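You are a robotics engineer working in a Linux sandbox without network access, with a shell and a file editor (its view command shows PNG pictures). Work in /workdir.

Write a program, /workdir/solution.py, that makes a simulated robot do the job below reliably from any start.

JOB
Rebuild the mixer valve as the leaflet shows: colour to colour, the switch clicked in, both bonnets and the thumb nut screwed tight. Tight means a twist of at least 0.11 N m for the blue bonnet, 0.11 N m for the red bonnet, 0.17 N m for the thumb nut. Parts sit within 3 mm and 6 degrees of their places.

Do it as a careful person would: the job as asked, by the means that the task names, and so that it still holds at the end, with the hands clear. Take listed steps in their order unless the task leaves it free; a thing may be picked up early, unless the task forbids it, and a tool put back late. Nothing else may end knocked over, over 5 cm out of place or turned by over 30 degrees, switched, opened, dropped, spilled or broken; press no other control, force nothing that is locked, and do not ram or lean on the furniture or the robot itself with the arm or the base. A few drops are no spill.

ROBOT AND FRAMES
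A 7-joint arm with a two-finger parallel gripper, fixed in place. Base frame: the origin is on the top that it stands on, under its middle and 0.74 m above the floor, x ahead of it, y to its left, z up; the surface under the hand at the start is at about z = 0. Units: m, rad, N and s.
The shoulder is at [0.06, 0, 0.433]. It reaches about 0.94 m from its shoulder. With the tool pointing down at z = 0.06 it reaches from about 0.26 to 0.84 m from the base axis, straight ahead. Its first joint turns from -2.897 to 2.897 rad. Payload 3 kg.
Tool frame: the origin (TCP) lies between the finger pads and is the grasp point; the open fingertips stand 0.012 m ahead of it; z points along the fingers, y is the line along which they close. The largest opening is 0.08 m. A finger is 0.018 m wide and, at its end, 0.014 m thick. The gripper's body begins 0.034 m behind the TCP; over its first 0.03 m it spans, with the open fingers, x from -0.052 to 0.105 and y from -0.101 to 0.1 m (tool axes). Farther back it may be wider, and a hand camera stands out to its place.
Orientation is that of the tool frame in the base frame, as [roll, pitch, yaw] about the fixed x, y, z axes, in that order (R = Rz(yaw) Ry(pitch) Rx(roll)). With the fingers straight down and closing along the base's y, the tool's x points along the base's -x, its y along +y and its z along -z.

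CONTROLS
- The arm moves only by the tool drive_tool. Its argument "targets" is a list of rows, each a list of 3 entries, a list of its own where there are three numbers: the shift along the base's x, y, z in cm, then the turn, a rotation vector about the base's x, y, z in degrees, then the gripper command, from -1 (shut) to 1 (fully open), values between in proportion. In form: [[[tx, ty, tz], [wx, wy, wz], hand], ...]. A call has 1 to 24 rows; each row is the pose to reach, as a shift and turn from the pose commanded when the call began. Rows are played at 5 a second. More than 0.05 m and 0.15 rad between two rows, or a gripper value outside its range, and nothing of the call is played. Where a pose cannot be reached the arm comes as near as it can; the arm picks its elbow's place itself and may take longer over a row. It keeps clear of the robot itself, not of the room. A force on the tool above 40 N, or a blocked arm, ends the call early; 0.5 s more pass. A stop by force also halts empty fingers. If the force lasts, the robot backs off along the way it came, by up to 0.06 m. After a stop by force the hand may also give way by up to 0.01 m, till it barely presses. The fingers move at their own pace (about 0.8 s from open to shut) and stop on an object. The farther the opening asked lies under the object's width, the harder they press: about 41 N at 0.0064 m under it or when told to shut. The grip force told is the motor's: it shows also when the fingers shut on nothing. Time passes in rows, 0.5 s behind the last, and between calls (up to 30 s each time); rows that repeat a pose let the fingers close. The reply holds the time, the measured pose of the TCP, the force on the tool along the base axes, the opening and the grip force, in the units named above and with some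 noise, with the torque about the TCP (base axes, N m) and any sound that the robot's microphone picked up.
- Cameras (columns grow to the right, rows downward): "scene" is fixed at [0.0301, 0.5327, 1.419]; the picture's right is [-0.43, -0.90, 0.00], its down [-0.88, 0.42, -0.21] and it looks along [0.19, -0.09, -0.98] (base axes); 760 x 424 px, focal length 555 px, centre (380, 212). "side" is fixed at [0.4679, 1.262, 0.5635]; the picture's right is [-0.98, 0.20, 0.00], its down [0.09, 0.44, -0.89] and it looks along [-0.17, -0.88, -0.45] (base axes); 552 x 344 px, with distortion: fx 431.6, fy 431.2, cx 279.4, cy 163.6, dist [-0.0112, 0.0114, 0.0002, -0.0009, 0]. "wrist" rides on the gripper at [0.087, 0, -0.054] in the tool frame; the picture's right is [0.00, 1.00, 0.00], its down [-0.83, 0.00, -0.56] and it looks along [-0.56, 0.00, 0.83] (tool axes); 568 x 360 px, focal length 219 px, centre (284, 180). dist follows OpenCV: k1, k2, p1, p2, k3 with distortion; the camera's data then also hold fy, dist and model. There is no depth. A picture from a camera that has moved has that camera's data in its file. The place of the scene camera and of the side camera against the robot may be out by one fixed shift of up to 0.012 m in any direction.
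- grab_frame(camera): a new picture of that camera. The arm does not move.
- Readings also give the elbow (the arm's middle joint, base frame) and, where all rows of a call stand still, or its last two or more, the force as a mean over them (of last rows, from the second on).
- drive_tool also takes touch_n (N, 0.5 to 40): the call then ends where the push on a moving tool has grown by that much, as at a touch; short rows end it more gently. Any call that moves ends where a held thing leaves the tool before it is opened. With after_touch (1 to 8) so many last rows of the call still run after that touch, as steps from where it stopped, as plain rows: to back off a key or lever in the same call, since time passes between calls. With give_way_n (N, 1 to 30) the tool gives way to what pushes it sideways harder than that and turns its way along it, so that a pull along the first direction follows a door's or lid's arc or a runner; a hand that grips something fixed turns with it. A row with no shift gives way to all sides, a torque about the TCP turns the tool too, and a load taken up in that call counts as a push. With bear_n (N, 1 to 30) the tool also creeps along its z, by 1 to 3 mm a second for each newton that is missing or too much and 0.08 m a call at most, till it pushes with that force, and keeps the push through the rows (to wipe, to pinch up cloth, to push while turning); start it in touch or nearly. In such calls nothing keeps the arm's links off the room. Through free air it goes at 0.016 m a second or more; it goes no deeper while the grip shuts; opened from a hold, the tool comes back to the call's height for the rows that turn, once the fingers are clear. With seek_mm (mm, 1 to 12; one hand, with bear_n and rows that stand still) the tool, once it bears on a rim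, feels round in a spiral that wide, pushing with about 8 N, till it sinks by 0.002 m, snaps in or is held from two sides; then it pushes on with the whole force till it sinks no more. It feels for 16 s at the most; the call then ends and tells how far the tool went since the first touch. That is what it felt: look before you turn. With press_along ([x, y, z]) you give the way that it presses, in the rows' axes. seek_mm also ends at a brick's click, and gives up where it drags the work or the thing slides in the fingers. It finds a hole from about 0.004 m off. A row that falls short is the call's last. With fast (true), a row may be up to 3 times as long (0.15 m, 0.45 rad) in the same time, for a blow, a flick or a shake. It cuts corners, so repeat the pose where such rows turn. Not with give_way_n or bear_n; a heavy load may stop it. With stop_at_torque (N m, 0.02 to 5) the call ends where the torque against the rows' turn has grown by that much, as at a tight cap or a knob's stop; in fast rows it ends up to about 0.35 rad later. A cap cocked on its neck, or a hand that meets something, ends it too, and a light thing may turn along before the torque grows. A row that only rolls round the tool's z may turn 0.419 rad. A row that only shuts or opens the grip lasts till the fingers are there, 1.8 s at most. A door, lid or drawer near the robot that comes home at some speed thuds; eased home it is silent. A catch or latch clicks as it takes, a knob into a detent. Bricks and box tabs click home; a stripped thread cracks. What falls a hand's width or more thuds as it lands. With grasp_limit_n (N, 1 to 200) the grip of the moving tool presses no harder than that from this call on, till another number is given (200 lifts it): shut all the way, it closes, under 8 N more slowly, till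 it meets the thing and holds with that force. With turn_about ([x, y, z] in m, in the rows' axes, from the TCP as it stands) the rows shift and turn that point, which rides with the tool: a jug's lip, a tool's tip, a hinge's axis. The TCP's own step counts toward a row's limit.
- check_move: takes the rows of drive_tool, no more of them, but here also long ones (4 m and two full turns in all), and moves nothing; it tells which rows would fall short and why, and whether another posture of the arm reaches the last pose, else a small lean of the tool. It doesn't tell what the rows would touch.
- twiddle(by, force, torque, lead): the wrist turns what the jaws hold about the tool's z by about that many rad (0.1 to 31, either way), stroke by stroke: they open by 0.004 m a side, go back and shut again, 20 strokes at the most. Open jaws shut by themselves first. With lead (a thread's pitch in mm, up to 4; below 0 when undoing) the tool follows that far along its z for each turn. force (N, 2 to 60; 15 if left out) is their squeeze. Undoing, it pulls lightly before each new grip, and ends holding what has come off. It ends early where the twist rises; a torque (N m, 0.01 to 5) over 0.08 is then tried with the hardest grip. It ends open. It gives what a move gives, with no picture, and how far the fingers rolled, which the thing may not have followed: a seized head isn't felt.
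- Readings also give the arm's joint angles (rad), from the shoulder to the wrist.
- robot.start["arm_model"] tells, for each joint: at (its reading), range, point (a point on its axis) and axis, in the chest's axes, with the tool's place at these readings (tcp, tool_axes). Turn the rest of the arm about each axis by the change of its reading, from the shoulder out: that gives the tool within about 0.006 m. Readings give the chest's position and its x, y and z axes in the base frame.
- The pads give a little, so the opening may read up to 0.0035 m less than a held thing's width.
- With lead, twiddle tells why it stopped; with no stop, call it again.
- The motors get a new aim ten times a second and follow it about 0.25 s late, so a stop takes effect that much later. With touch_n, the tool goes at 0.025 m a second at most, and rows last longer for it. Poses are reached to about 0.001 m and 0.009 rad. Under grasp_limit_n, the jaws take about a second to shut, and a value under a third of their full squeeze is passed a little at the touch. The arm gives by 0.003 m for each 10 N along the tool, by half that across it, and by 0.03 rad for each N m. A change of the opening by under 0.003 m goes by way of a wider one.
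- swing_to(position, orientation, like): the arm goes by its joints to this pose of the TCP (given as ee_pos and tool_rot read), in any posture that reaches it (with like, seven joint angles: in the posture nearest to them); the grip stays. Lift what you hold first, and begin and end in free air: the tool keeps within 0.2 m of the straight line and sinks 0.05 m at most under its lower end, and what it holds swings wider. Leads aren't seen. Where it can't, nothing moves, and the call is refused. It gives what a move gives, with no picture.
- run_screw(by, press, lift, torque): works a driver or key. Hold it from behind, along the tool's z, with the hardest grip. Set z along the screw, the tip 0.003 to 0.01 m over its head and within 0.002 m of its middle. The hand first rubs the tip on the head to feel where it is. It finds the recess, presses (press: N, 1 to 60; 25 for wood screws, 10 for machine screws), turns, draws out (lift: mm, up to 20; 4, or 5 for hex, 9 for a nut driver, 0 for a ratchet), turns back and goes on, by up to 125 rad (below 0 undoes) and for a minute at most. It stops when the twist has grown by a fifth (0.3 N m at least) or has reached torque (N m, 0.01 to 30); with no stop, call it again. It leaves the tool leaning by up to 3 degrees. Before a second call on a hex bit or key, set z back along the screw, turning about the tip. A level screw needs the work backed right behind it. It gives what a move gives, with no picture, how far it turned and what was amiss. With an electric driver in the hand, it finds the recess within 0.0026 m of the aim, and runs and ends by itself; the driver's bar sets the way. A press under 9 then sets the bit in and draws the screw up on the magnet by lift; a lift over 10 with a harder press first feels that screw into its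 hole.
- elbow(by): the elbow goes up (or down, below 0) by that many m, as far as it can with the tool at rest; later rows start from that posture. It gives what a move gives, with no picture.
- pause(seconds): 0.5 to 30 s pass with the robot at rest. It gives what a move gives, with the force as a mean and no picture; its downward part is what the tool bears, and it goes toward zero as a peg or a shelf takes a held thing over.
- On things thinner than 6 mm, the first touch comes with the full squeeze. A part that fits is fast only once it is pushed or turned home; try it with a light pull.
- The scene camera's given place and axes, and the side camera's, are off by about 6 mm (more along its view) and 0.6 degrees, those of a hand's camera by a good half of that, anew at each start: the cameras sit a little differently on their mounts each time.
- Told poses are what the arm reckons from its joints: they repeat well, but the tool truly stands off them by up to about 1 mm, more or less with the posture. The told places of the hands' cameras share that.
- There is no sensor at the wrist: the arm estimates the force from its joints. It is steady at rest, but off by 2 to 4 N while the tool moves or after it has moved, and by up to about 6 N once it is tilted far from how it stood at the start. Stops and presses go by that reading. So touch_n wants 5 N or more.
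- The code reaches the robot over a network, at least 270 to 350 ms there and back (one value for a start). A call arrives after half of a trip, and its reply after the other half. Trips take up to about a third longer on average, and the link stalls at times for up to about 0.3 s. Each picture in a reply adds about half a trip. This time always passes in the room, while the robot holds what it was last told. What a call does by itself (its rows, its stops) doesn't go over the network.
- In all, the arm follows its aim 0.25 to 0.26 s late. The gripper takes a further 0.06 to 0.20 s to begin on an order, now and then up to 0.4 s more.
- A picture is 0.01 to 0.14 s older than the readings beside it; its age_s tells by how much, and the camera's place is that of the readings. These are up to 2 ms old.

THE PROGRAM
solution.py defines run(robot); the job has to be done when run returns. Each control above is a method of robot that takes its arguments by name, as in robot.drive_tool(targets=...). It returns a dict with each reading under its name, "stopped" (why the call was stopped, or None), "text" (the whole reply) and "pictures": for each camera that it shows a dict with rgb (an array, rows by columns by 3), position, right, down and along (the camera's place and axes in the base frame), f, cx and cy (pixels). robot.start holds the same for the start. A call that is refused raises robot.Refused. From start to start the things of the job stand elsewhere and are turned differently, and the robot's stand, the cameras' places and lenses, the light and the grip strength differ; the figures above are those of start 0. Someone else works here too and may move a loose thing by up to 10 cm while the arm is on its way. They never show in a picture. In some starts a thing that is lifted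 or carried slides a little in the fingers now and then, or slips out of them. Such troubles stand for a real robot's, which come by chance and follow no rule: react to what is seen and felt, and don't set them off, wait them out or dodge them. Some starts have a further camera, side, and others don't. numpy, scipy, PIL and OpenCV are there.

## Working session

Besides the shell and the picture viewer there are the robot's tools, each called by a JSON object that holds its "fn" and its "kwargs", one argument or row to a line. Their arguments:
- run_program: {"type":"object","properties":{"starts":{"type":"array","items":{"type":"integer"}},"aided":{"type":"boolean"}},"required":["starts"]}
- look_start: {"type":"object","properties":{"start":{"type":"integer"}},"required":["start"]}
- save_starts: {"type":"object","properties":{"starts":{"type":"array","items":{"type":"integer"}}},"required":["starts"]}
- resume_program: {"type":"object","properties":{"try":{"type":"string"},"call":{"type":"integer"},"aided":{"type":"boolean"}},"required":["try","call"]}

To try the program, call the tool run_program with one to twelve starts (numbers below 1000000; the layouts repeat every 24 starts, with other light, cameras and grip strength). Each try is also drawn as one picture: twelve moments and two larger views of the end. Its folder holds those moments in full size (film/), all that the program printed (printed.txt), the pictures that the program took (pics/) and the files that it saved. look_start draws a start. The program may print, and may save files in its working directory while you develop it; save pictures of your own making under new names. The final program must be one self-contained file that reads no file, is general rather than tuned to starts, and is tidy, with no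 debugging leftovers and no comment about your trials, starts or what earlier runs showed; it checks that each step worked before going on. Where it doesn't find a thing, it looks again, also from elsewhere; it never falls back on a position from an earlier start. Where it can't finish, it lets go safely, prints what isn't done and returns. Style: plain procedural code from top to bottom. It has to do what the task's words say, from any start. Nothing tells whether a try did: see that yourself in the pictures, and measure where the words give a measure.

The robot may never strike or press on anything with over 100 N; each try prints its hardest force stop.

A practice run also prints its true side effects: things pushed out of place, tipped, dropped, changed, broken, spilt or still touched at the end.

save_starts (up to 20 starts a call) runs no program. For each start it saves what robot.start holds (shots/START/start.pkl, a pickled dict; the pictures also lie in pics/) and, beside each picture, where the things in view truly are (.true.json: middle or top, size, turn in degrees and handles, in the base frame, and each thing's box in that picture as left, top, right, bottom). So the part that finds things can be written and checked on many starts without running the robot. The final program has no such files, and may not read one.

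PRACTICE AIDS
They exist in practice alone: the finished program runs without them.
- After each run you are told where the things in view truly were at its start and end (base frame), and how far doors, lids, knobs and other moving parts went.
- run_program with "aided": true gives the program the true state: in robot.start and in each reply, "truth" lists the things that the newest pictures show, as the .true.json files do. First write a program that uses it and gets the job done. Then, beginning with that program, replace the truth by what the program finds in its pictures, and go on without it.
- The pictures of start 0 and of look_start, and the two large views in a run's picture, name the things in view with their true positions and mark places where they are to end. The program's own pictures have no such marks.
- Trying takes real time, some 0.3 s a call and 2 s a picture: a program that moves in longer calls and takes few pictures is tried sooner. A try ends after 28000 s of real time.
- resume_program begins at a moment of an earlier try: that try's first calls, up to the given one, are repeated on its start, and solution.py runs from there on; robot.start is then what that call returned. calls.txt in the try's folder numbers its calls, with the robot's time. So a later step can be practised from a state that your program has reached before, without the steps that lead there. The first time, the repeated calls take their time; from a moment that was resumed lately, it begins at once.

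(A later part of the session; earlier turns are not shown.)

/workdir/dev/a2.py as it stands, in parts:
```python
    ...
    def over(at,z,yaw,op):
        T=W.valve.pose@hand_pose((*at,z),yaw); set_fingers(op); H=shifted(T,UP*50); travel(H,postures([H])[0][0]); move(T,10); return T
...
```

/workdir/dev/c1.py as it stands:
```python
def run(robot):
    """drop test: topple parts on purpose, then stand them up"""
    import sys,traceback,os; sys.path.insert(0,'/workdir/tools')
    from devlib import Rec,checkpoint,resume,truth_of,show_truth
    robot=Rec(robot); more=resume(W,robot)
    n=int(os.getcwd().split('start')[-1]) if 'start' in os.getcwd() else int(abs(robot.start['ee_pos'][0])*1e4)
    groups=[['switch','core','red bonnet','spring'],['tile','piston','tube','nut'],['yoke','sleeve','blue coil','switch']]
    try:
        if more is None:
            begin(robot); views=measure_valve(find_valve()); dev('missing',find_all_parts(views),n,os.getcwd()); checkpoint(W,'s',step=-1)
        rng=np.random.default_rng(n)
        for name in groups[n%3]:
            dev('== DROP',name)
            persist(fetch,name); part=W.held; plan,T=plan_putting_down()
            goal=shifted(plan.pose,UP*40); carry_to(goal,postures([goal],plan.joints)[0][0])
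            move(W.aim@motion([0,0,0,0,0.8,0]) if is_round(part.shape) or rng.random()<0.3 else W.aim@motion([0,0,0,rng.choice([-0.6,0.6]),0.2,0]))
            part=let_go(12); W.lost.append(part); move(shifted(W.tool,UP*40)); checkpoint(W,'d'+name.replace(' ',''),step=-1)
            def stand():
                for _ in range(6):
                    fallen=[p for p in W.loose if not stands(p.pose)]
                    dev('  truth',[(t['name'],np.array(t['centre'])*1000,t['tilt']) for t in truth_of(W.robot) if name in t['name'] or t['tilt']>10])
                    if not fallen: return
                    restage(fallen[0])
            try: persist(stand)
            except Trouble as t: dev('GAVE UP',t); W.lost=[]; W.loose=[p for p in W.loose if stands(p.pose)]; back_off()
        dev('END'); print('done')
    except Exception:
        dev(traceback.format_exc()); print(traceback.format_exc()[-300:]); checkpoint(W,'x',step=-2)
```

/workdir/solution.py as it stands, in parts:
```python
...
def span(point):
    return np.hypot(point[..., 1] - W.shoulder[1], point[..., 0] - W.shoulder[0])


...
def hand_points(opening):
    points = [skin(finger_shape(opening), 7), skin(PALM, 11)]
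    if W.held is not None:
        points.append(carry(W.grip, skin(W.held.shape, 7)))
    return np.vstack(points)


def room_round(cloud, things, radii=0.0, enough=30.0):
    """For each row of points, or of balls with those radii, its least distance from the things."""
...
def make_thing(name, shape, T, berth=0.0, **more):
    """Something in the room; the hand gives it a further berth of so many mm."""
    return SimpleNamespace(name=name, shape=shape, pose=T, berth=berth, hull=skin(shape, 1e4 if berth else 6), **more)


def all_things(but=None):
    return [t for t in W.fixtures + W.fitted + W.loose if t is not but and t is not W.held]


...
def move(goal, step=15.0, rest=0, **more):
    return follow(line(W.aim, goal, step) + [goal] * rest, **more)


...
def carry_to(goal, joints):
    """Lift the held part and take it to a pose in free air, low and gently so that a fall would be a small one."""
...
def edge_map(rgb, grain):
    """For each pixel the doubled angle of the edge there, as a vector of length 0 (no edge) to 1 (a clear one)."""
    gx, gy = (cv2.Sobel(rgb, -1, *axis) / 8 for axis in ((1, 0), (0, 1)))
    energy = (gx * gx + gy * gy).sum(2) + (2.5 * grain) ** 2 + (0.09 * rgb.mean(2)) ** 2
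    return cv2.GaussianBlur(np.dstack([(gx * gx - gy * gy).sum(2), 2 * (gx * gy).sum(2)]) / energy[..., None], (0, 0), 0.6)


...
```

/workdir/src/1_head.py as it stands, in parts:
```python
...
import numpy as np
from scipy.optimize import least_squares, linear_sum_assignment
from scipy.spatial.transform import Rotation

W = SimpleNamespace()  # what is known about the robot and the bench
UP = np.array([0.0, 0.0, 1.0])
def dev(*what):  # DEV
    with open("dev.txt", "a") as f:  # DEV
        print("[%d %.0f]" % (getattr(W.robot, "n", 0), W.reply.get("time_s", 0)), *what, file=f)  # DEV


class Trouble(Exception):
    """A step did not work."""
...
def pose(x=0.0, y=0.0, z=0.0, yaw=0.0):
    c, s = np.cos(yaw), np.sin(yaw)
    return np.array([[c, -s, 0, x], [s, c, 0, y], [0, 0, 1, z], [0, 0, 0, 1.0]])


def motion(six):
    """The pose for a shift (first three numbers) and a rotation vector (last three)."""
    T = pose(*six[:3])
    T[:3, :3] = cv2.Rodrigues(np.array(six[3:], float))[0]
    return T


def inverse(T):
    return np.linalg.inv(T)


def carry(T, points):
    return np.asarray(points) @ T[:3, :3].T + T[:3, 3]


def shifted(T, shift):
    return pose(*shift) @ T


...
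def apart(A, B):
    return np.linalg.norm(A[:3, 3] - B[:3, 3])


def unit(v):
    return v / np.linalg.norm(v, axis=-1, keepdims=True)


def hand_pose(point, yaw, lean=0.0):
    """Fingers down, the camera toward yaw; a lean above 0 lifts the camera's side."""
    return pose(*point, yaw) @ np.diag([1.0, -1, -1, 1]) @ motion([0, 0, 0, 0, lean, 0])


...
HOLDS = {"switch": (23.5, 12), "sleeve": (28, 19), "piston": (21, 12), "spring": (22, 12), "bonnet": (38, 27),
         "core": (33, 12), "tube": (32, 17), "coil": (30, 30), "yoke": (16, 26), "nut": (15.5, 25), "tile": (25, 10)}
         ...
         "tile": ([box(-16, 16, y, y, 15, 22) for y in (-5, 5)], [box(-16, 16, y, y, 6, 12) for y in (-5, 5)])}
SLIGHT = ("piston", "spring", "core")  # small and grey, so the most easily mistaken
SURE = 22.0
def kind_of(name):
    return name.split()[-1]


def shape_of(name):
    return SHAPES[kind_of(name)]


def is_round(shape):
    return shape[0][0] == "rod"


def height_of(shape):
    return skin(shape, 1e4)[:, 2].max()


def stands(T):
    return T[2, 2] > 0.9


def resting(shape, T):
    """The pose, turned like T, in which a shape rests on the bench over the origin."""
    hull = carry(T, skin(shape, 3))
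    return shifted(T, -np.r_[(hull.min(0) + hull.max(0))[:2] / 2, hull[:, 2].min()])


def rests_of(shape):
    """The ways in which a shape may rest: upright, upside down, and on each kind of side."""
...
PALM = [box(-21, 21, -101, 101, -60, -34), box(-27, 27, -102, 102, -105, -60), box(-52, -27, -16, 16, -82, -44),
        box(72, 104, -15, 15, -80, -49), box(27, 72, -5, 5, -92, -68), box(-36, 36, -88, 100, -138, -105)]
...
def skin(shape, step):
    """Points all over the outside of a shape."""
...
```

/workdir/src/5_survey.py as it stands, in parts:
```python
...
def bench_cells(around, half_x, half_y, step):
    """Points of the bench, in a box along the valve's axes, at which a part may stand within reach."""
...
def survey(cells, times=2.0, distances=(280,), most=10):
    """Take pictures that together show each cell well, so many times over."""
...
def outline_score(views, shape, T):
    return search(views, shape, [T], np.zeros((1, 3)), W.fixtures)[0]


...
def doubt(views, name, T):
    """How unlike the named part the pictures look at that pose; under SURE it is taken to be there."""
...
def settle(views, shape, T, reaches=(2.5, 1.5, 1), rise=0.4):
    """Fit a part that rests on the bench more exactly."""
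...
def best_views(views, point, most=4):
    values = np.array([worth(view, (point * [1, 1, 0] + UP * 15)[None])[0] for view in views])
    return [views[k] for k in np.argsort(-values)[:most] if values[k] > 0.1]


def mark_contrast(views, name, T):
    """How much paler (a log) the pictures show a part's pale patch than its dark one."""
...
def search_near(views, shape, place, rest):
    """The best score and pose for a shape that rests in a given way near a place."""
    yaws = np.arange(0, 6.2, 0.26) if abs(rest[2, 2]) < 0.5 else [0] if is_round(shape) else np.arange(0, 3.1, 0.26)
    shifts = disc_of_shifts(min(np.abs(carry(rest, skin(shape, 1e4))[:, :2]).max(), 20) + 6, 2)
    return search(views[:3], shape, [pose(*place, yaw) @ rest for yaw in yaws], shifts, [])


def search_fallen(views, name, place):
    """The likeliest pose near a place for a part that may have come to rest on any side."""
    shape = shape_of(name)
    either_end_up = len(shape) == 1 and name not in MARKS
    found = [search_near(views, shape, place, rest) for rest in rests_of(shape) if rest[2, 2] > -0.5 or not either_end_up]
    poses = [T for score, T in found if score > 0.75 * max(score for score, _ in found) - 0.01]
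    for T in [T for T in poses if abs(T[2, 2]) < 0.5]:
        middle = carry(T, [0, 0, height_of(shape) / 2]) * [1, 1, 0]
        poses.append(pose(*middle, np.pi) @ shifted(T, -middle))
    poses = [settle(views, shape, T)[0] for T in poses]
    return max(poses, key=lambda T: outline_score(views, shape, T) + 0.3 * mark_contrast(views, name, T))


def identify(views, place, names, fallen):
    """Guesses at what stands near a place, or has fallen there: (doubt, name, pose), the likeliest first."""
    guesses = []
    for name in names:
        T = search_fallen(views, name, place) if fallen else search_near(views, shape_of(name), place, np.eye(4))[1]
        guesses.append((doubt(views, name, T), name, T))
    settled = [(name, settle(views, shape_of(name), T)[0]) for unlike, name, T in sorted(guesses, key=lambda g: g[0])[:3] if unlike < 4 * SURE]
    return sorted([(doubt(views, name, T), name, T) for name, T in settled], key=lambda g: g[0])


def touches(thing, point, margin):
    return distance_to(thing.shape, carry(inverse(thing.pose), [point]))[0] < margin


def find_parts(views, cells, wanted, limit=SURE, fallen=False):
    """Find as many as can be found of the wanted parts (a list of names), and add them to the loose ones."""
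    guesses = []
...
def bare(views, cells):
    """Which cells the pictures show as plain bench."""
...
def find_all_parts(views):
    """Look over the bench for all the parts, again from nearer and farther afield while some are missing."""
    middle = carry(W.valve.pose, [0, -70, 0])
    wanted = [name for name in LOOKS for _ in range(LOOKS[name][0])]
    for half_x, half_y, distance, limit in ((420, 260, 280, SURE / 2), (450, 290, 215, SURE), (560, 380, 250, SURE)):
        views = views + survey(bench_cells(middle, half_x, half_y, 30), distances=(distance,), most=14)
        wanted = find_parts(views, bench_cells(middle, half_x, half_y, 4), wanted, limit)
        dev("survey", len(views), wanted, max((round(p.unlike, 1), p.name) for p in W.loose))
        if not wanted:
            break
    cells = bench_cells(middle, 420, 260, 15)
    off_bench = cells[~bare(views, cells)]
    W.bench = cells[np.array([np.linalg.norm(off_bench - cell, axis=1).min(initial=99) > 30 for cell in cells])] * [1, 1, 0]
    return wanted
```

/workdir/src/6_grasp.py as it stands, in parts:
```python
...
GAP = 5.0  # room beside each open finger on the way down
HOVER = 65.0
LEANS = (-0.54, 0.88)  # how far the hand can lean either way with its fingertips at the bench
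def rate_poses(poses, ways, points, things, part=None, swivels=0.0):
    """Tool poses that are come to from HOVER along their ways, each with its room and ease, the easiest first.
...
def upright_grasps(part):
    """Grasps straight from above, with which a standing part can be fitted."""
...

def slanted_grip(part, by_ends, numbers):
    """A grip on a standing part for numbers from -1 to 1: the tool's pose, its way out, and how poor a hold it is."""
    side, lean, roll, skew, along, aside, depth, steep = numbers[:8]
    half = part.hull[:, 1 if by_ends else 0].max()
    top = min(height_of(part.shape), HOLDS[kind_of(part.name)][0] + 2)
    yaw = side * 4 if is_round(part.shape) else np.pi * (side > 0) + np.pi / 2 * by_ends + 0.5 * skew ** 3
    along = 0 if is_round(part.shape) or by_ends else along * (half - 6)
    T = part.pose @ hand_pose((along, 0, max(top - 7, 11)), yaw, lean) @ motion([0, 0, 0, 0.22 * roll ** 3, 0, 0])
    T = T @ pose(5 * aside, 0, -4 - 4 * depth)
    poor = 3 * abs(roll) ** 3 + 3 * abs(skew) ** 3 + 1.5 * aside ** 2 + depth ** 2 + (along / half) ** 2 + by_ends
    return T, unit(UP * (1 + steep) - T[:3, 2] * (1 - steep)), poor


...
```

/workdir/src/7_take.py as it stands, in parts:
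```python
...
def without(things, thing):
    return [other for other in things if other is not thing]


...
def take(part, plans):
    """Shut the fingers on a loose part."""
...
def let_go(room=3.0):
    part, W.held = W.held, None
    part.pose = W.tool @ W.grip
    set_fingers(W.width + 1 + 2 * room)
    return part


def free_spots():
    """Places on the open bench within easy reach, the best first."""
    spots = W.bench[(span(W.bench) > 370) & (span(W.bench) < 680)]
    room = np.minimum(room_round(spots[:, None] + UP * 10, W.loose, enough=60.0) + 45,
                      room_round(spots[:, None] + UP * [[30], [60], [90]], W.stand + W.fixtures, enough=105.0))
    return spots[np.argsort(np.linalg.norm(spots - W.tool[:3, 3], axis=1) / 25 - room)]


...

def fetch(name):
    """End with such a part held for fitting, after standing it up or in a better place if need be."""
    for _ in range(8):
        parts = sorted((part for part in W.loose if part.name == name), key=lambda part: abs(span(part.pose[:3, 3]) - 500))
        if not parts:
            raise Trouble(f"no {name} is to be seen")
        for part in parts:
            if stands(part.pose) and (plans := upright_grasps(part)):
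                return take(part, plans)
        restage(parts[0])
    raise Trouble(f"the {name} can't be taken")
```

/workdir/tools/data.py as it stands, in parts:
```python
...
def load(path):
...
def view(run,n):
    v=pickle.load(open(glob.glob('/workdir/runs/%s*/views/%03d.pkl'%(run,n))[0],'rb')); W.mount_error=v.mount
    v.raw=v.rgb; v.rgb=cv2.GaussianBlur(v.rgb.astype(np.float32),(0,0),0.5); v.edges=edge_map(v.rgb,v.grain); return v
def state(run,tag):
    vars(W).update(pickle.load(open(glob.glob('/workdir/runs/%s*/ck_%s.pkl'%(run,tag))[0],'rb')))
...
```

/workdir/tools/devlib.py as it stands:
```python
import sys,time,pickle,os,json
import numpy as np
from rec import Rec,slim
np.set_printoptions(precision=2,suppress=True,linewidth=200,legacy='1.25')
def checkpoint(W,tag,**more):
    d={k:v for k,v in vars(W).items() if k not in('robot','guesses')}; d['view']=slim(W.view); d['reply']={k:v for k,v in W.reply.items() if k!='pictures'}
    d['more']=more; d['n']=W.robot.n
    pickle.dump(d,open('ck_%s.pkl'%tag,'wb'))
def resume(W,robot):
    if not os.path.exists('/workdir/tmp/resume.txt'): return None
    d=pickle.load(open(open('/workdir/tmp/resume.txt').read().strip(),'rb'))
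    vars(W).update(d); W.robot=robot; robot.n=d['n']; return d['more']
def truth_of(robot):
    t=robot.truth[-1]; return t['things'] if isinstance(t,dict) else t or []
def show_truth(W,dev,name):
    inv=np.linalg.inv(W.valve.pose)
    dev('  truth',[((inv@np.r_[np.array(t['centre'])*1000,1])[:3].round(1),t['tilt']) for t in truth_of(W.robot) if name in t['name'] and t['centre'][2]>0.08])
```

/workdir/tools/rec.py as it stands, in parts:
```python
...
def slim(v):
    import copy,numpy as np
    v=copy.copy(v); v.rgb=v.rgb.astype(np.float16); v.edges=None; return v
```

View /workdir/tmp/a.png

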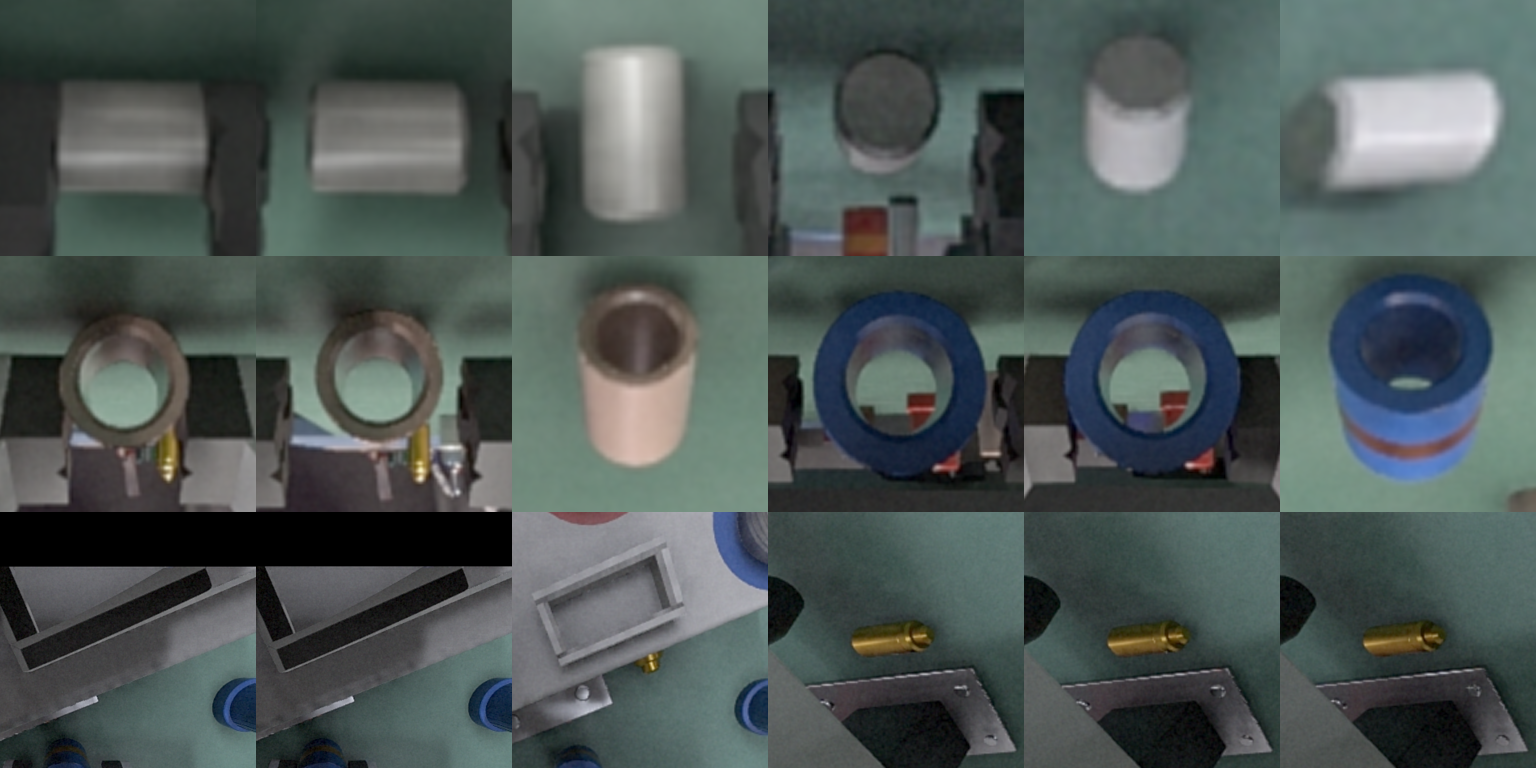

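```bash
cd /workdir && python3 - <<'E'
def sub(path,old,new,count=1):
    s=open(path).read(); assert old in s,(path,old); open(path,'w').write(s.replace(old,new,count))
def between(path,a,b,new):
    s=open(path).read(); i=s.index(a); j=s.index(b,i) if b else len(s); open(path,'w').write(s[:i]+new+s[j:])

sub('src/1_head.py','SLIGHT = ("piston"','EITHER_END_UP = ("sleeve", "piston", "spring", "red coil", "blue coil")\nSLIGHT = ("piston"')
sub('src/1_head.py','''def resting(shape, T):''','''def lies(T):
    return abs(T[2, 2]) < 0.5


def turned_round(shape, T):
    """The pose of a lying shape with its ends changed over."""
    middle = carry(T, [0, 0, height_of(shape) / 2]) * [1, 1, 0]
    return pose(*middle, np.pi) @ shifted(T, -middle)


def resting(shape, T):''')
sub('src/5_survey.py','if abs(rest[2, 2]) < 0.5 else [0]','if lies(rest) else [0]')
between('src/5_survey.py','def search_fallen(','def touches(','''def search_fallen(views, name, place):
    """The likeliest pose near a place for a part that may have come to rest on any side."""
    shape = shape_of(name)
    found = [search_near(views, shape, place, rest) for rest in rests_of(shape) if rest[2, 2] > -0.5 or name not in EITHER_END_UP]
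    poses = [T for score, T in found if score > 0.75 * max(score for score, _ in found) - 0.01]
    poses = [settle(views, shape, T)[0] for T in poses + [turned_round(shape, T) for T in poses if lies(T)]]
    return max(poses, key=lambda T: outline_score(views, shape, T) + 0.3 * mark_contrast(views, name, T))


def staleness(views, name, T):
    """Added doubt about a lost part at a pose where such an outline was from the start, or where the fingers found nothing."""
    misses = sum(apart(T, tried) < 35 for tried in W.failed)
    if any(part.name == name and stands(T) and apart(part.pose, T) < 8 for part in W.lost):
        return 4 * misses
    before, now = (outline_score(shown, shape_of(name), T) for shown in (best_views(W.first_views, T[:3, 3]), views))
    return 4 * misses + (7 * max(before, 0) / max(now, 0.1)) ** 2


def identify(views, place, names, fallen):
    """Guesses at what stands near a place, or has fallen there: (doubt, name, pose)."""
    guesses = []
    for name in names:
        T = search_fallen(views, name, place) if fallen else search_near(views, shape_of(name), place, np.eye(4))[1]
        guesses.append((doubt(views, name, T), name, T))
    settled = [(name, settle(views, shape_of(name), T)[0]) for unlike, name, T in sorted(guesses, key=lambda g: g[0])[:3] if unlike < 4 * SURE]
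    return [(doubt(views, name, T) + (staleness(views, name, T) if fallen else 0), name, T) for name, T in settled]


''')
between('src/5_survey.py','    cells = bench_cells(middle, 420, 260, 15)',None,'''    cells = bench_cells(middle, 420, 260, 15)
    covered = cells[~bare(views, cells)]
    beyond = covered[(cdist(covered, covered) < 40).sum(1) > 14]
    inland = (cdist(cells, covered).min(1, initial=99) > 25) & (cdist(cells, beyond).min(1, initial=99) > 85)
    W.first_views, W.bench = views, cells[inland] * [1, 1, 0]
    return wanted


''')
sub('src/1_head.py','from scipy.optimize import least_squares, linear_sum_assignment\n','from scipy.optimize import least_squares\nfrom scipy.spatial.distance import cdist\n')

between('src/6_grasp.py','def slanted_grip(',None,'''def footing(part):
    """An upright frame under the middle of a resting part, and the part's size along its axes."""
    hull = carry(part.pose, part.hull)
    along = part.pose[:3, 2 if lies(part.pose) else 0]
    frame = pose(*(hull.min(0) + hull.max(0))[:2] / 2, hull[:, 2].min(), np.arctan2(along[1], along[0]))
    return frame, np.ptp(carry(inverse(frame), hull), axis=0)


def off_the_ground(T, part, up=UP):
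    """The tool's pose, raised till the fingertips clear what the part rests on."""
    tips = carry(T, [(-9, 0, 12), (9, 0, 12)])
    return shifted(T, up * max(0, (carry(part.pose, part.hull) @ up).min() + 1.8 - (tips @ up).min()))


def slanted_grip(part, frame, size, by_ends, numbers):
    """A grip on a part for numbers from -1 to 1: the tool's pose, its way out, and how poor a hold it is."""
    side, lean, roll, skew, along, aside, depth, steep = numbers[:8]
    yaw, reach = np.pi * (side > 0) + np.pi / 2 * by_ends + 0.5 * skew ** 3, 0 if by_ends else size[0] / 2 - 5
    if is_round(part.shape) and not lies(part.pose):
        yaw, reach = side * 4, 0
    level = max(min(size[2], HOLDS[kind_of(part.name)][0] + 2) - 7, 11) if stands(part.pose) else size[2] / 2 - 1
    T = frame @ hand_pose((along * reach, 0, level), yaw, lean) @ motion([0, 0, 0, 0.22 * roll ** 3, 0, 0])
    T = off_the_ground(T @ pose(5 * aside * stands(part.pose), 0, -4 - 4 * depth), part)
    poor = 3 * abs(roll) ** 3 + 3 * abs(skew) ** 3 + 1.5 * aside ** 2 + depth ** 2 + (along * reach / 20) ** 2 + by_ends
    return T, unit(UP * (1 + steep) - T[:3, 2] * (1 - steep)), poor


def slanted_grasps(part):
    """Grasps with which to take a part out of an awkward place, bred from random ones."""
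    chance, found = np.random.default_rng(1), []
    frame, size = footing(part)
    width = HOLDS[kind_of(part.name)][1] if stands(part.pose) else size[1]
    kinds = [(False, width, 2 * GAP), (True, size[0], 2 * GAP), (False, width, 4.5 * GAP)]
    for by_ends, across, more in kinds[:1 if is_round(part.shape) and not lies(part.pose) else 3]:
        numbers = chance.uniform(-1, 1, (1200, 9))
        for spread in (0.3, 0.2, 0.1, 0.05, 0) * bool(across < 60):
            poses, ways, poor = zip(*(slanted_grip(part, frame, size, by_ends, row) for row in numbers))
            plans = rate_poses(poses, ways, hand_points(across + more), all_things(but=part), part, numbers[:, 8] ** 3)
            for plan in plans:
                plan.width, plan.opening, plan.rest = across, across + more, resting(part.shape, part.pose)
                plan.ease -= poor[plan.index]
            plans = sorted(plans, key=lambda plan: -plan.ease)[:20]
            if not plans:
                break
            found += plans
            best = numbers[[plan.index for plan in plans]]
            numbers = np.vstack([best, np.clip(chance.normal(np.repeat(best, 7, 0), spread), -1, 1)])
        if any(plan.room > 5.5 for plan in found):
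            break
    return sorted((plan for plan in found if plan.room > 1.5), key=lambda plan: -plan.ease)


def tipping_grasps(part):
    """Leaning grasps across a fallen part's middle; leaning the other way turns it a quarter turn toward upright."""
    (frame, size), choices, found = footing(part), [], []
    count = 12 if is_round(part.shape) and not lies(part.pose) else 4
    for k, lean in itertools.product(range(count), LEANS):
        T = frame @ hand_pose((0, 0, size[2] / 2), 2 * np.pi * k / count, lean) @ pose(0, 0, -9)
        turn = motion([0, 0, 0, *T[:3, 1] * -np.sign(lean) * np.pi / 2])
        if (width := size[1 - k % 2]) < 60:
            choices.append((off_the_ground(off_the_ground(T, part), part, turn[2, :3]), resting(part.shape, turn @ part.pose), width))
    for T, rest, width in choices:
        if rest[2, 2] > max(other[2, 2] for _, other, _ in choices) - 0.5:
            swivels = np.array([0, -0.3, 0.3, -0.7, 0.7])
            for plan in rate_poses([T] * 5, [unit(UP - 2 * T[:3, 2])] * 5, hand_points(width + 2 * GAP), all_things(but=part), part, swivels)[:1]:
                plan.width, plan.opening, plan.rest = width, width + 2 * GAP, rest
                found.append(plan)
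    return sorted((plan for plan in found if plan.room > 3), key=lambda plan: -plan.ease)


def useful_grasps(part):
    """Grasps with which a part can be fitted, or stood up if it has fallen."""
    if stands(part.pose):
        return upright_grasps(part)
    if part.name in EITHER_END_UP and not tipping_grasps(part):
        part.pose = turned_round(part.shape, part.pose)
    return tipping_grasps(part)


def any_grasps(part):
    return useful_grasps(part) or slanted_grasps(part)


''')

between('src/7_take.py','def free_spots(','def fetch(','''def free_spots(blocked):
    """Places on the open bench within easy reach and well away from a blocked part, the best first."""
    spots = W.bench[(span(W.bench) > 370) & (span(W.bench) < 680)]
    room = np.minimum(room_round(spots[:, None] + UP * 10, W.loose, enough=60.0) + 45,
                      room_round(spots[:, None] + UP * [[30], [60], [90]], W.stand + W.fixtures, enough=105.0))
    room += room_round(spots[:, None], [blocked] if blocked else [], enough=150.0)
    return spots[np.argsort(np.linalg.norm(spots - W.tool[:3, 3], axis=1) / 25 - room)]


def landing_pose():
    """The tool's pose that rests the held part over the origin, short by the few degrees that the hand can't lean."""
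    level = W.rest @ inverse(W.grip)
    for short in np.arange(0, 0.21, 0.03):
        T = motion([0, 0, 0, *level[:3, 1] * -np.sign(level[2, 0]) * short]) @ level
        T = shifted(T, -UP * carry(T @ W.grip, W.held.hull)[:, 2].min())
        if carry(T, skin(PALM, 1e4))[:, 2].min() > 3:
            break
    return T


def plan_putting_down(blocked):
    """Where and how to put the held part down so that it can be taken up well: the hand's plan and the part's pose."""
    part, landing = W.held, landing_pose()
    for spot in free_spots(blocked)[:120:4]:
        places = np.array([pose(*spot[:2], 0.0, yaw) for yaw in np.arange(16) * np.pi / 8])
        poses = places @ landing
        for plan in rate_poses(poses, unit(3 * UP - poses[:, :3, 2]), hand_points(W.width + 12), all_things())[:5]:
            W.held, part.pose = None, places[plan.index] @ W.rest
            good = plan.room > 3 and useful_grasps(part)
            W.held = part
            if good:
                return plan, part.pose
    raise Trouble(f"there is no free spot for the {part.name}")


def put_down(blocked=None):
    """Put the held part on a free spot of the bench, by touch."""
    plan, T = plan_putting_down(blocked)
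    carry_to(shifted(plan.pose, plan.way * HOVER * 0.6), plan.joints)
    stopped = move(shifted(plan.pose, UP * 14), 15, touch_n=15) or move(shifted(plan.pose, -UP * 1.5), 2, touch_n=10)
    dev("  down", bool(stopped), (W.tool - plan.pose)[:3, 3].round(2), W.force)
    part = let_go(GAP)
    part.pose = T
    W.loose.append(part)
    move(shifted(W.tool, plan.way * HOVER), 15)


def find_again(around):
    """Look for the lost parts near a point, then farther afield; also for neighbours that they may have knocked."""
    for half, distance, times, limit in ((120, 200, 3, SURE / 2), (250, 230, 2, SURE), (600, 260, 2, SURE)):
        views = survey(bench_cells(around, half, half, 25), times, (distance,), 16)
        knocked = [part for part in W.loose if len(shown := best_views(views, part.pose[:3, 3])) > 1
                   and doubt(shown, part.name, part.pose) > 2 * SURE]
        W.loose = [part for part in W.loose if not any(part is other for other in knocked)]
        W.lost, count = W.lost + knocked, len(W.loose)
        missing = find_parts(views, bench_cells(around, half, half, 4), [part.name for part in W.lost], limit, fallen=True)
        dev("  found", [(p.name, p.pose[:3, 3], p.pose[:3, 2], round(p.unlike, 1)) for p in W.loose[count:]], "knocked", [p.name for p in knocked], "missing", missing, [(round(u, 1), p.name, p.pose[:3, 3].round(), p.pose[:3, 2]) for u, p in sorted(W.guesses, key=lambda g: g[0])[:4]])
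        sought, W.lost = W.lost, []
        for part in reversed(sought):
            if part.name in missing:
                missing.remove(part.name)
                (W.loose if any(part is other for other in knocked) else W.lost).append(part)
        if not W.lost:
            return
    raise Trouble(f"the {W.lost[0].name} is not to be found")


def in_the_way(part):
    """The loose parts that keep the hand from a part, the worst first."""
    loose, W.loose = W.loose, []
    plans = any_grasps(part)
    W.loose = loose
    if not plans:
        return []
    hand = np.vstack([carry(shifted(plans[0].pose, plans[0].way * k), hand_points(plans[0].opening)) for k in (0, 20, 40)])
    rooms = [(room_round(hand[None], [other])[0], other) for other in without(loose, part)]
    return [other for room, other in sorted(rooms, key=lambda pair: pair[0]) if room < 30]


def restage(part):
    """Stand a part up or put it in a better place, or else move a neighbour that is in the way."""
    other, plans = part, any_grasps(part)
    for neighbour in [] if plans else in_the_way(part):
        if plans := any_grasps(neighbour):
            other = neighbour
            break
    if not plans:
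        raise Trouble(f"the {part.name} can't be reached")
    dev("restage", other.name, [(round(p.room, 1), round(p.ease, 1), p.joints.round(2), p.pose[:3, 2].round(2), p.rest[:3, 2]) for p in plans[:1]])
    fallen = not stands(other.pose)
    take(other, plans)
    put_down(None if other is part else part)
    if fallen:
        W.loose, W.lost = without(W.loose, other), [other]
        find_again(other.pose[:3, 3])


''')
sub('tools/devlib.py',"not in('robot','guesses')}","not in('robot','guesses','first_views')}")
sub('tools/devlib.py',"    d['more']=more;","    if tag=='s': pickle.dump([slim(v) for v in W.first_views],open('first_views.pkl','wb'))\n    d['more']=more;")
sub('tools/devlib.py',"vars(W).update(d); W.robot=robot;","vars(W).update(d); W.first_views=first_views(os.path.dirname(open('/workdir/tmp/resume.txt').read().strip())); W.robot=robot;")
open('tools/devlib.py','a').write('''def first_views(folder):
    sys.path.insert(0,'/workdir'); import solution
    vs=pickle.load(open(folder+'/first_views.pkl','rb'))
    for v in vs: v.rgb=v.rgb.astype(np.float32); v.edges=solution.edge_map(v.rgb,v.grain)
    return vs
''')
E
sed -i 's/plan,T=plan_putting_down()/plan,T=plan_putting_down(None)/' dev/c1.py; tools/build.sh dev/c1.py
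cat > tmp/t23.py <<'E'
import sys; sys.path.insert(0,'/workdir/tools')
from data import *
import solution
solution.dev=lambda *a:None
state('023_start10','s'); W.held=None
p=make_thing('tube',shape_of('tube'),pose(532,46,0,0)@rests_of(shape_of('tube'))[2])
for k in range(2):
    t=time.time(); g=any_grasps(p); print(p.pose[:3,2],[(round(q.room,1),q.pose[:3,2],q.width) for q in g[:2]],time.time()-t); p.pose=turned_round(p.shape,p.pose)
# novelty test on the recorded false finds
for run,name,calls,around in (('023_start12','spring',(183,199),(560,200,0)),('023_start9','core',(126,139),(400,200,0)),('023_start9','spring',(375,389),(400,200,0)),('023_start9','core',(140,151),(400,200,0))):
    state(run,'s'); n=pickle.load(open('runs/%s/ck_s.pkl'%run,'rb'))['n']
    ids=sorted(int(f.split('/')[-1][:-4]) for f in glob.glob('runs/%s/views/*.pkl'%run))
    W.first_views=[view(run,i) for i in ids if i<=n]; vs=[view(run,i) for i in ids if calls[0]<=i<=calls[1]]
    W.lost=[]; t=time.time(); find_parts(vs,bench_cells(np.array(around),200,200,4),[name],SURE,True)
    print(run,name,len(vs),[(round(float(u),1),p.pose[:3,3].round()) for u,p in sorted(W.guesses,key=lambda g:g[0])[:5]],time.time()-t)
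    middle=carry(W.valve.pose,[0,-70,0]); cells = bench_cells(middle, 420, 260, 15)
    covered = cells[~bare(W.first_views, cells)]; beyond = covered[(cdist(covered, covered) < 40).sum(1) > 14]
    inland = (cdist(cells, covered).min(1, initial=99) > 25) & (cdist(cells, beyond).min(1, initial=99) > 85)
    c=carry(inverse(W.valve.pose),cells[inland]); print('   bench',len(W.bench),inland.sum(),c.min(0),c.max(0),len(beyond))
E
python3 tmp/t23.py
```

```text
[1. 0. 0.] [] 21.87571954727173
[-1.  0.  0.] [] 22.040323495864868
023_start12 spring 6 [(10.9, array([587., 170.,   6.])), (11.3, array([431., 227.,   6.])), (12.7, array([429., 181.,   6.])), (16.6, array([524., 272.,   6.])), (18.3, array([443., 217.,   6.]))] 9.565021753311157
   bench 1206 1141 [-420.   -240.    -81.15] [420.   180.   -81.15] 52
023_start9 core 5 [(11.7, array([362., 281.,   6.])), (11.9, array([363., 281.,   6.])), (12.1, array([363., 281.,   6.])), (18.6, array([364., 281.,   6.])), (27.0, array([325., 141.,   6.]))] 6.93488073348999
   bench 1208 1139 [-420.   -240.    -80.35] [420.   180.   -80.35] 50
023_start9 spring 5 [(1.0, array([481., 112.,   6.])), (1.4, array([434., 284.,   6.])), (3.6, array([302., 193.,   6.])), (7.1, array([588., 229.,   6.])), (8.8, array([564., 237.,   6.]))] 5.9790167808532715
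   bench 1208 1139 [-420.   -240.    -80.35] [420.   180.   -80.35] 50
023_start9 core 6 [(13.1, array([340., 266.,   6.])), (16.6, array([339., 267.,   6.])), (16.9, array([339., 267.,   6.])), (29.7, array([443.,  39.,   6.])), (30.5, array([348., 113.,   6.]))] 10.158838033676147
   bench 1208 1139 [-420.   -240.    -80.35] [420.   180.   -80.35] 50
```

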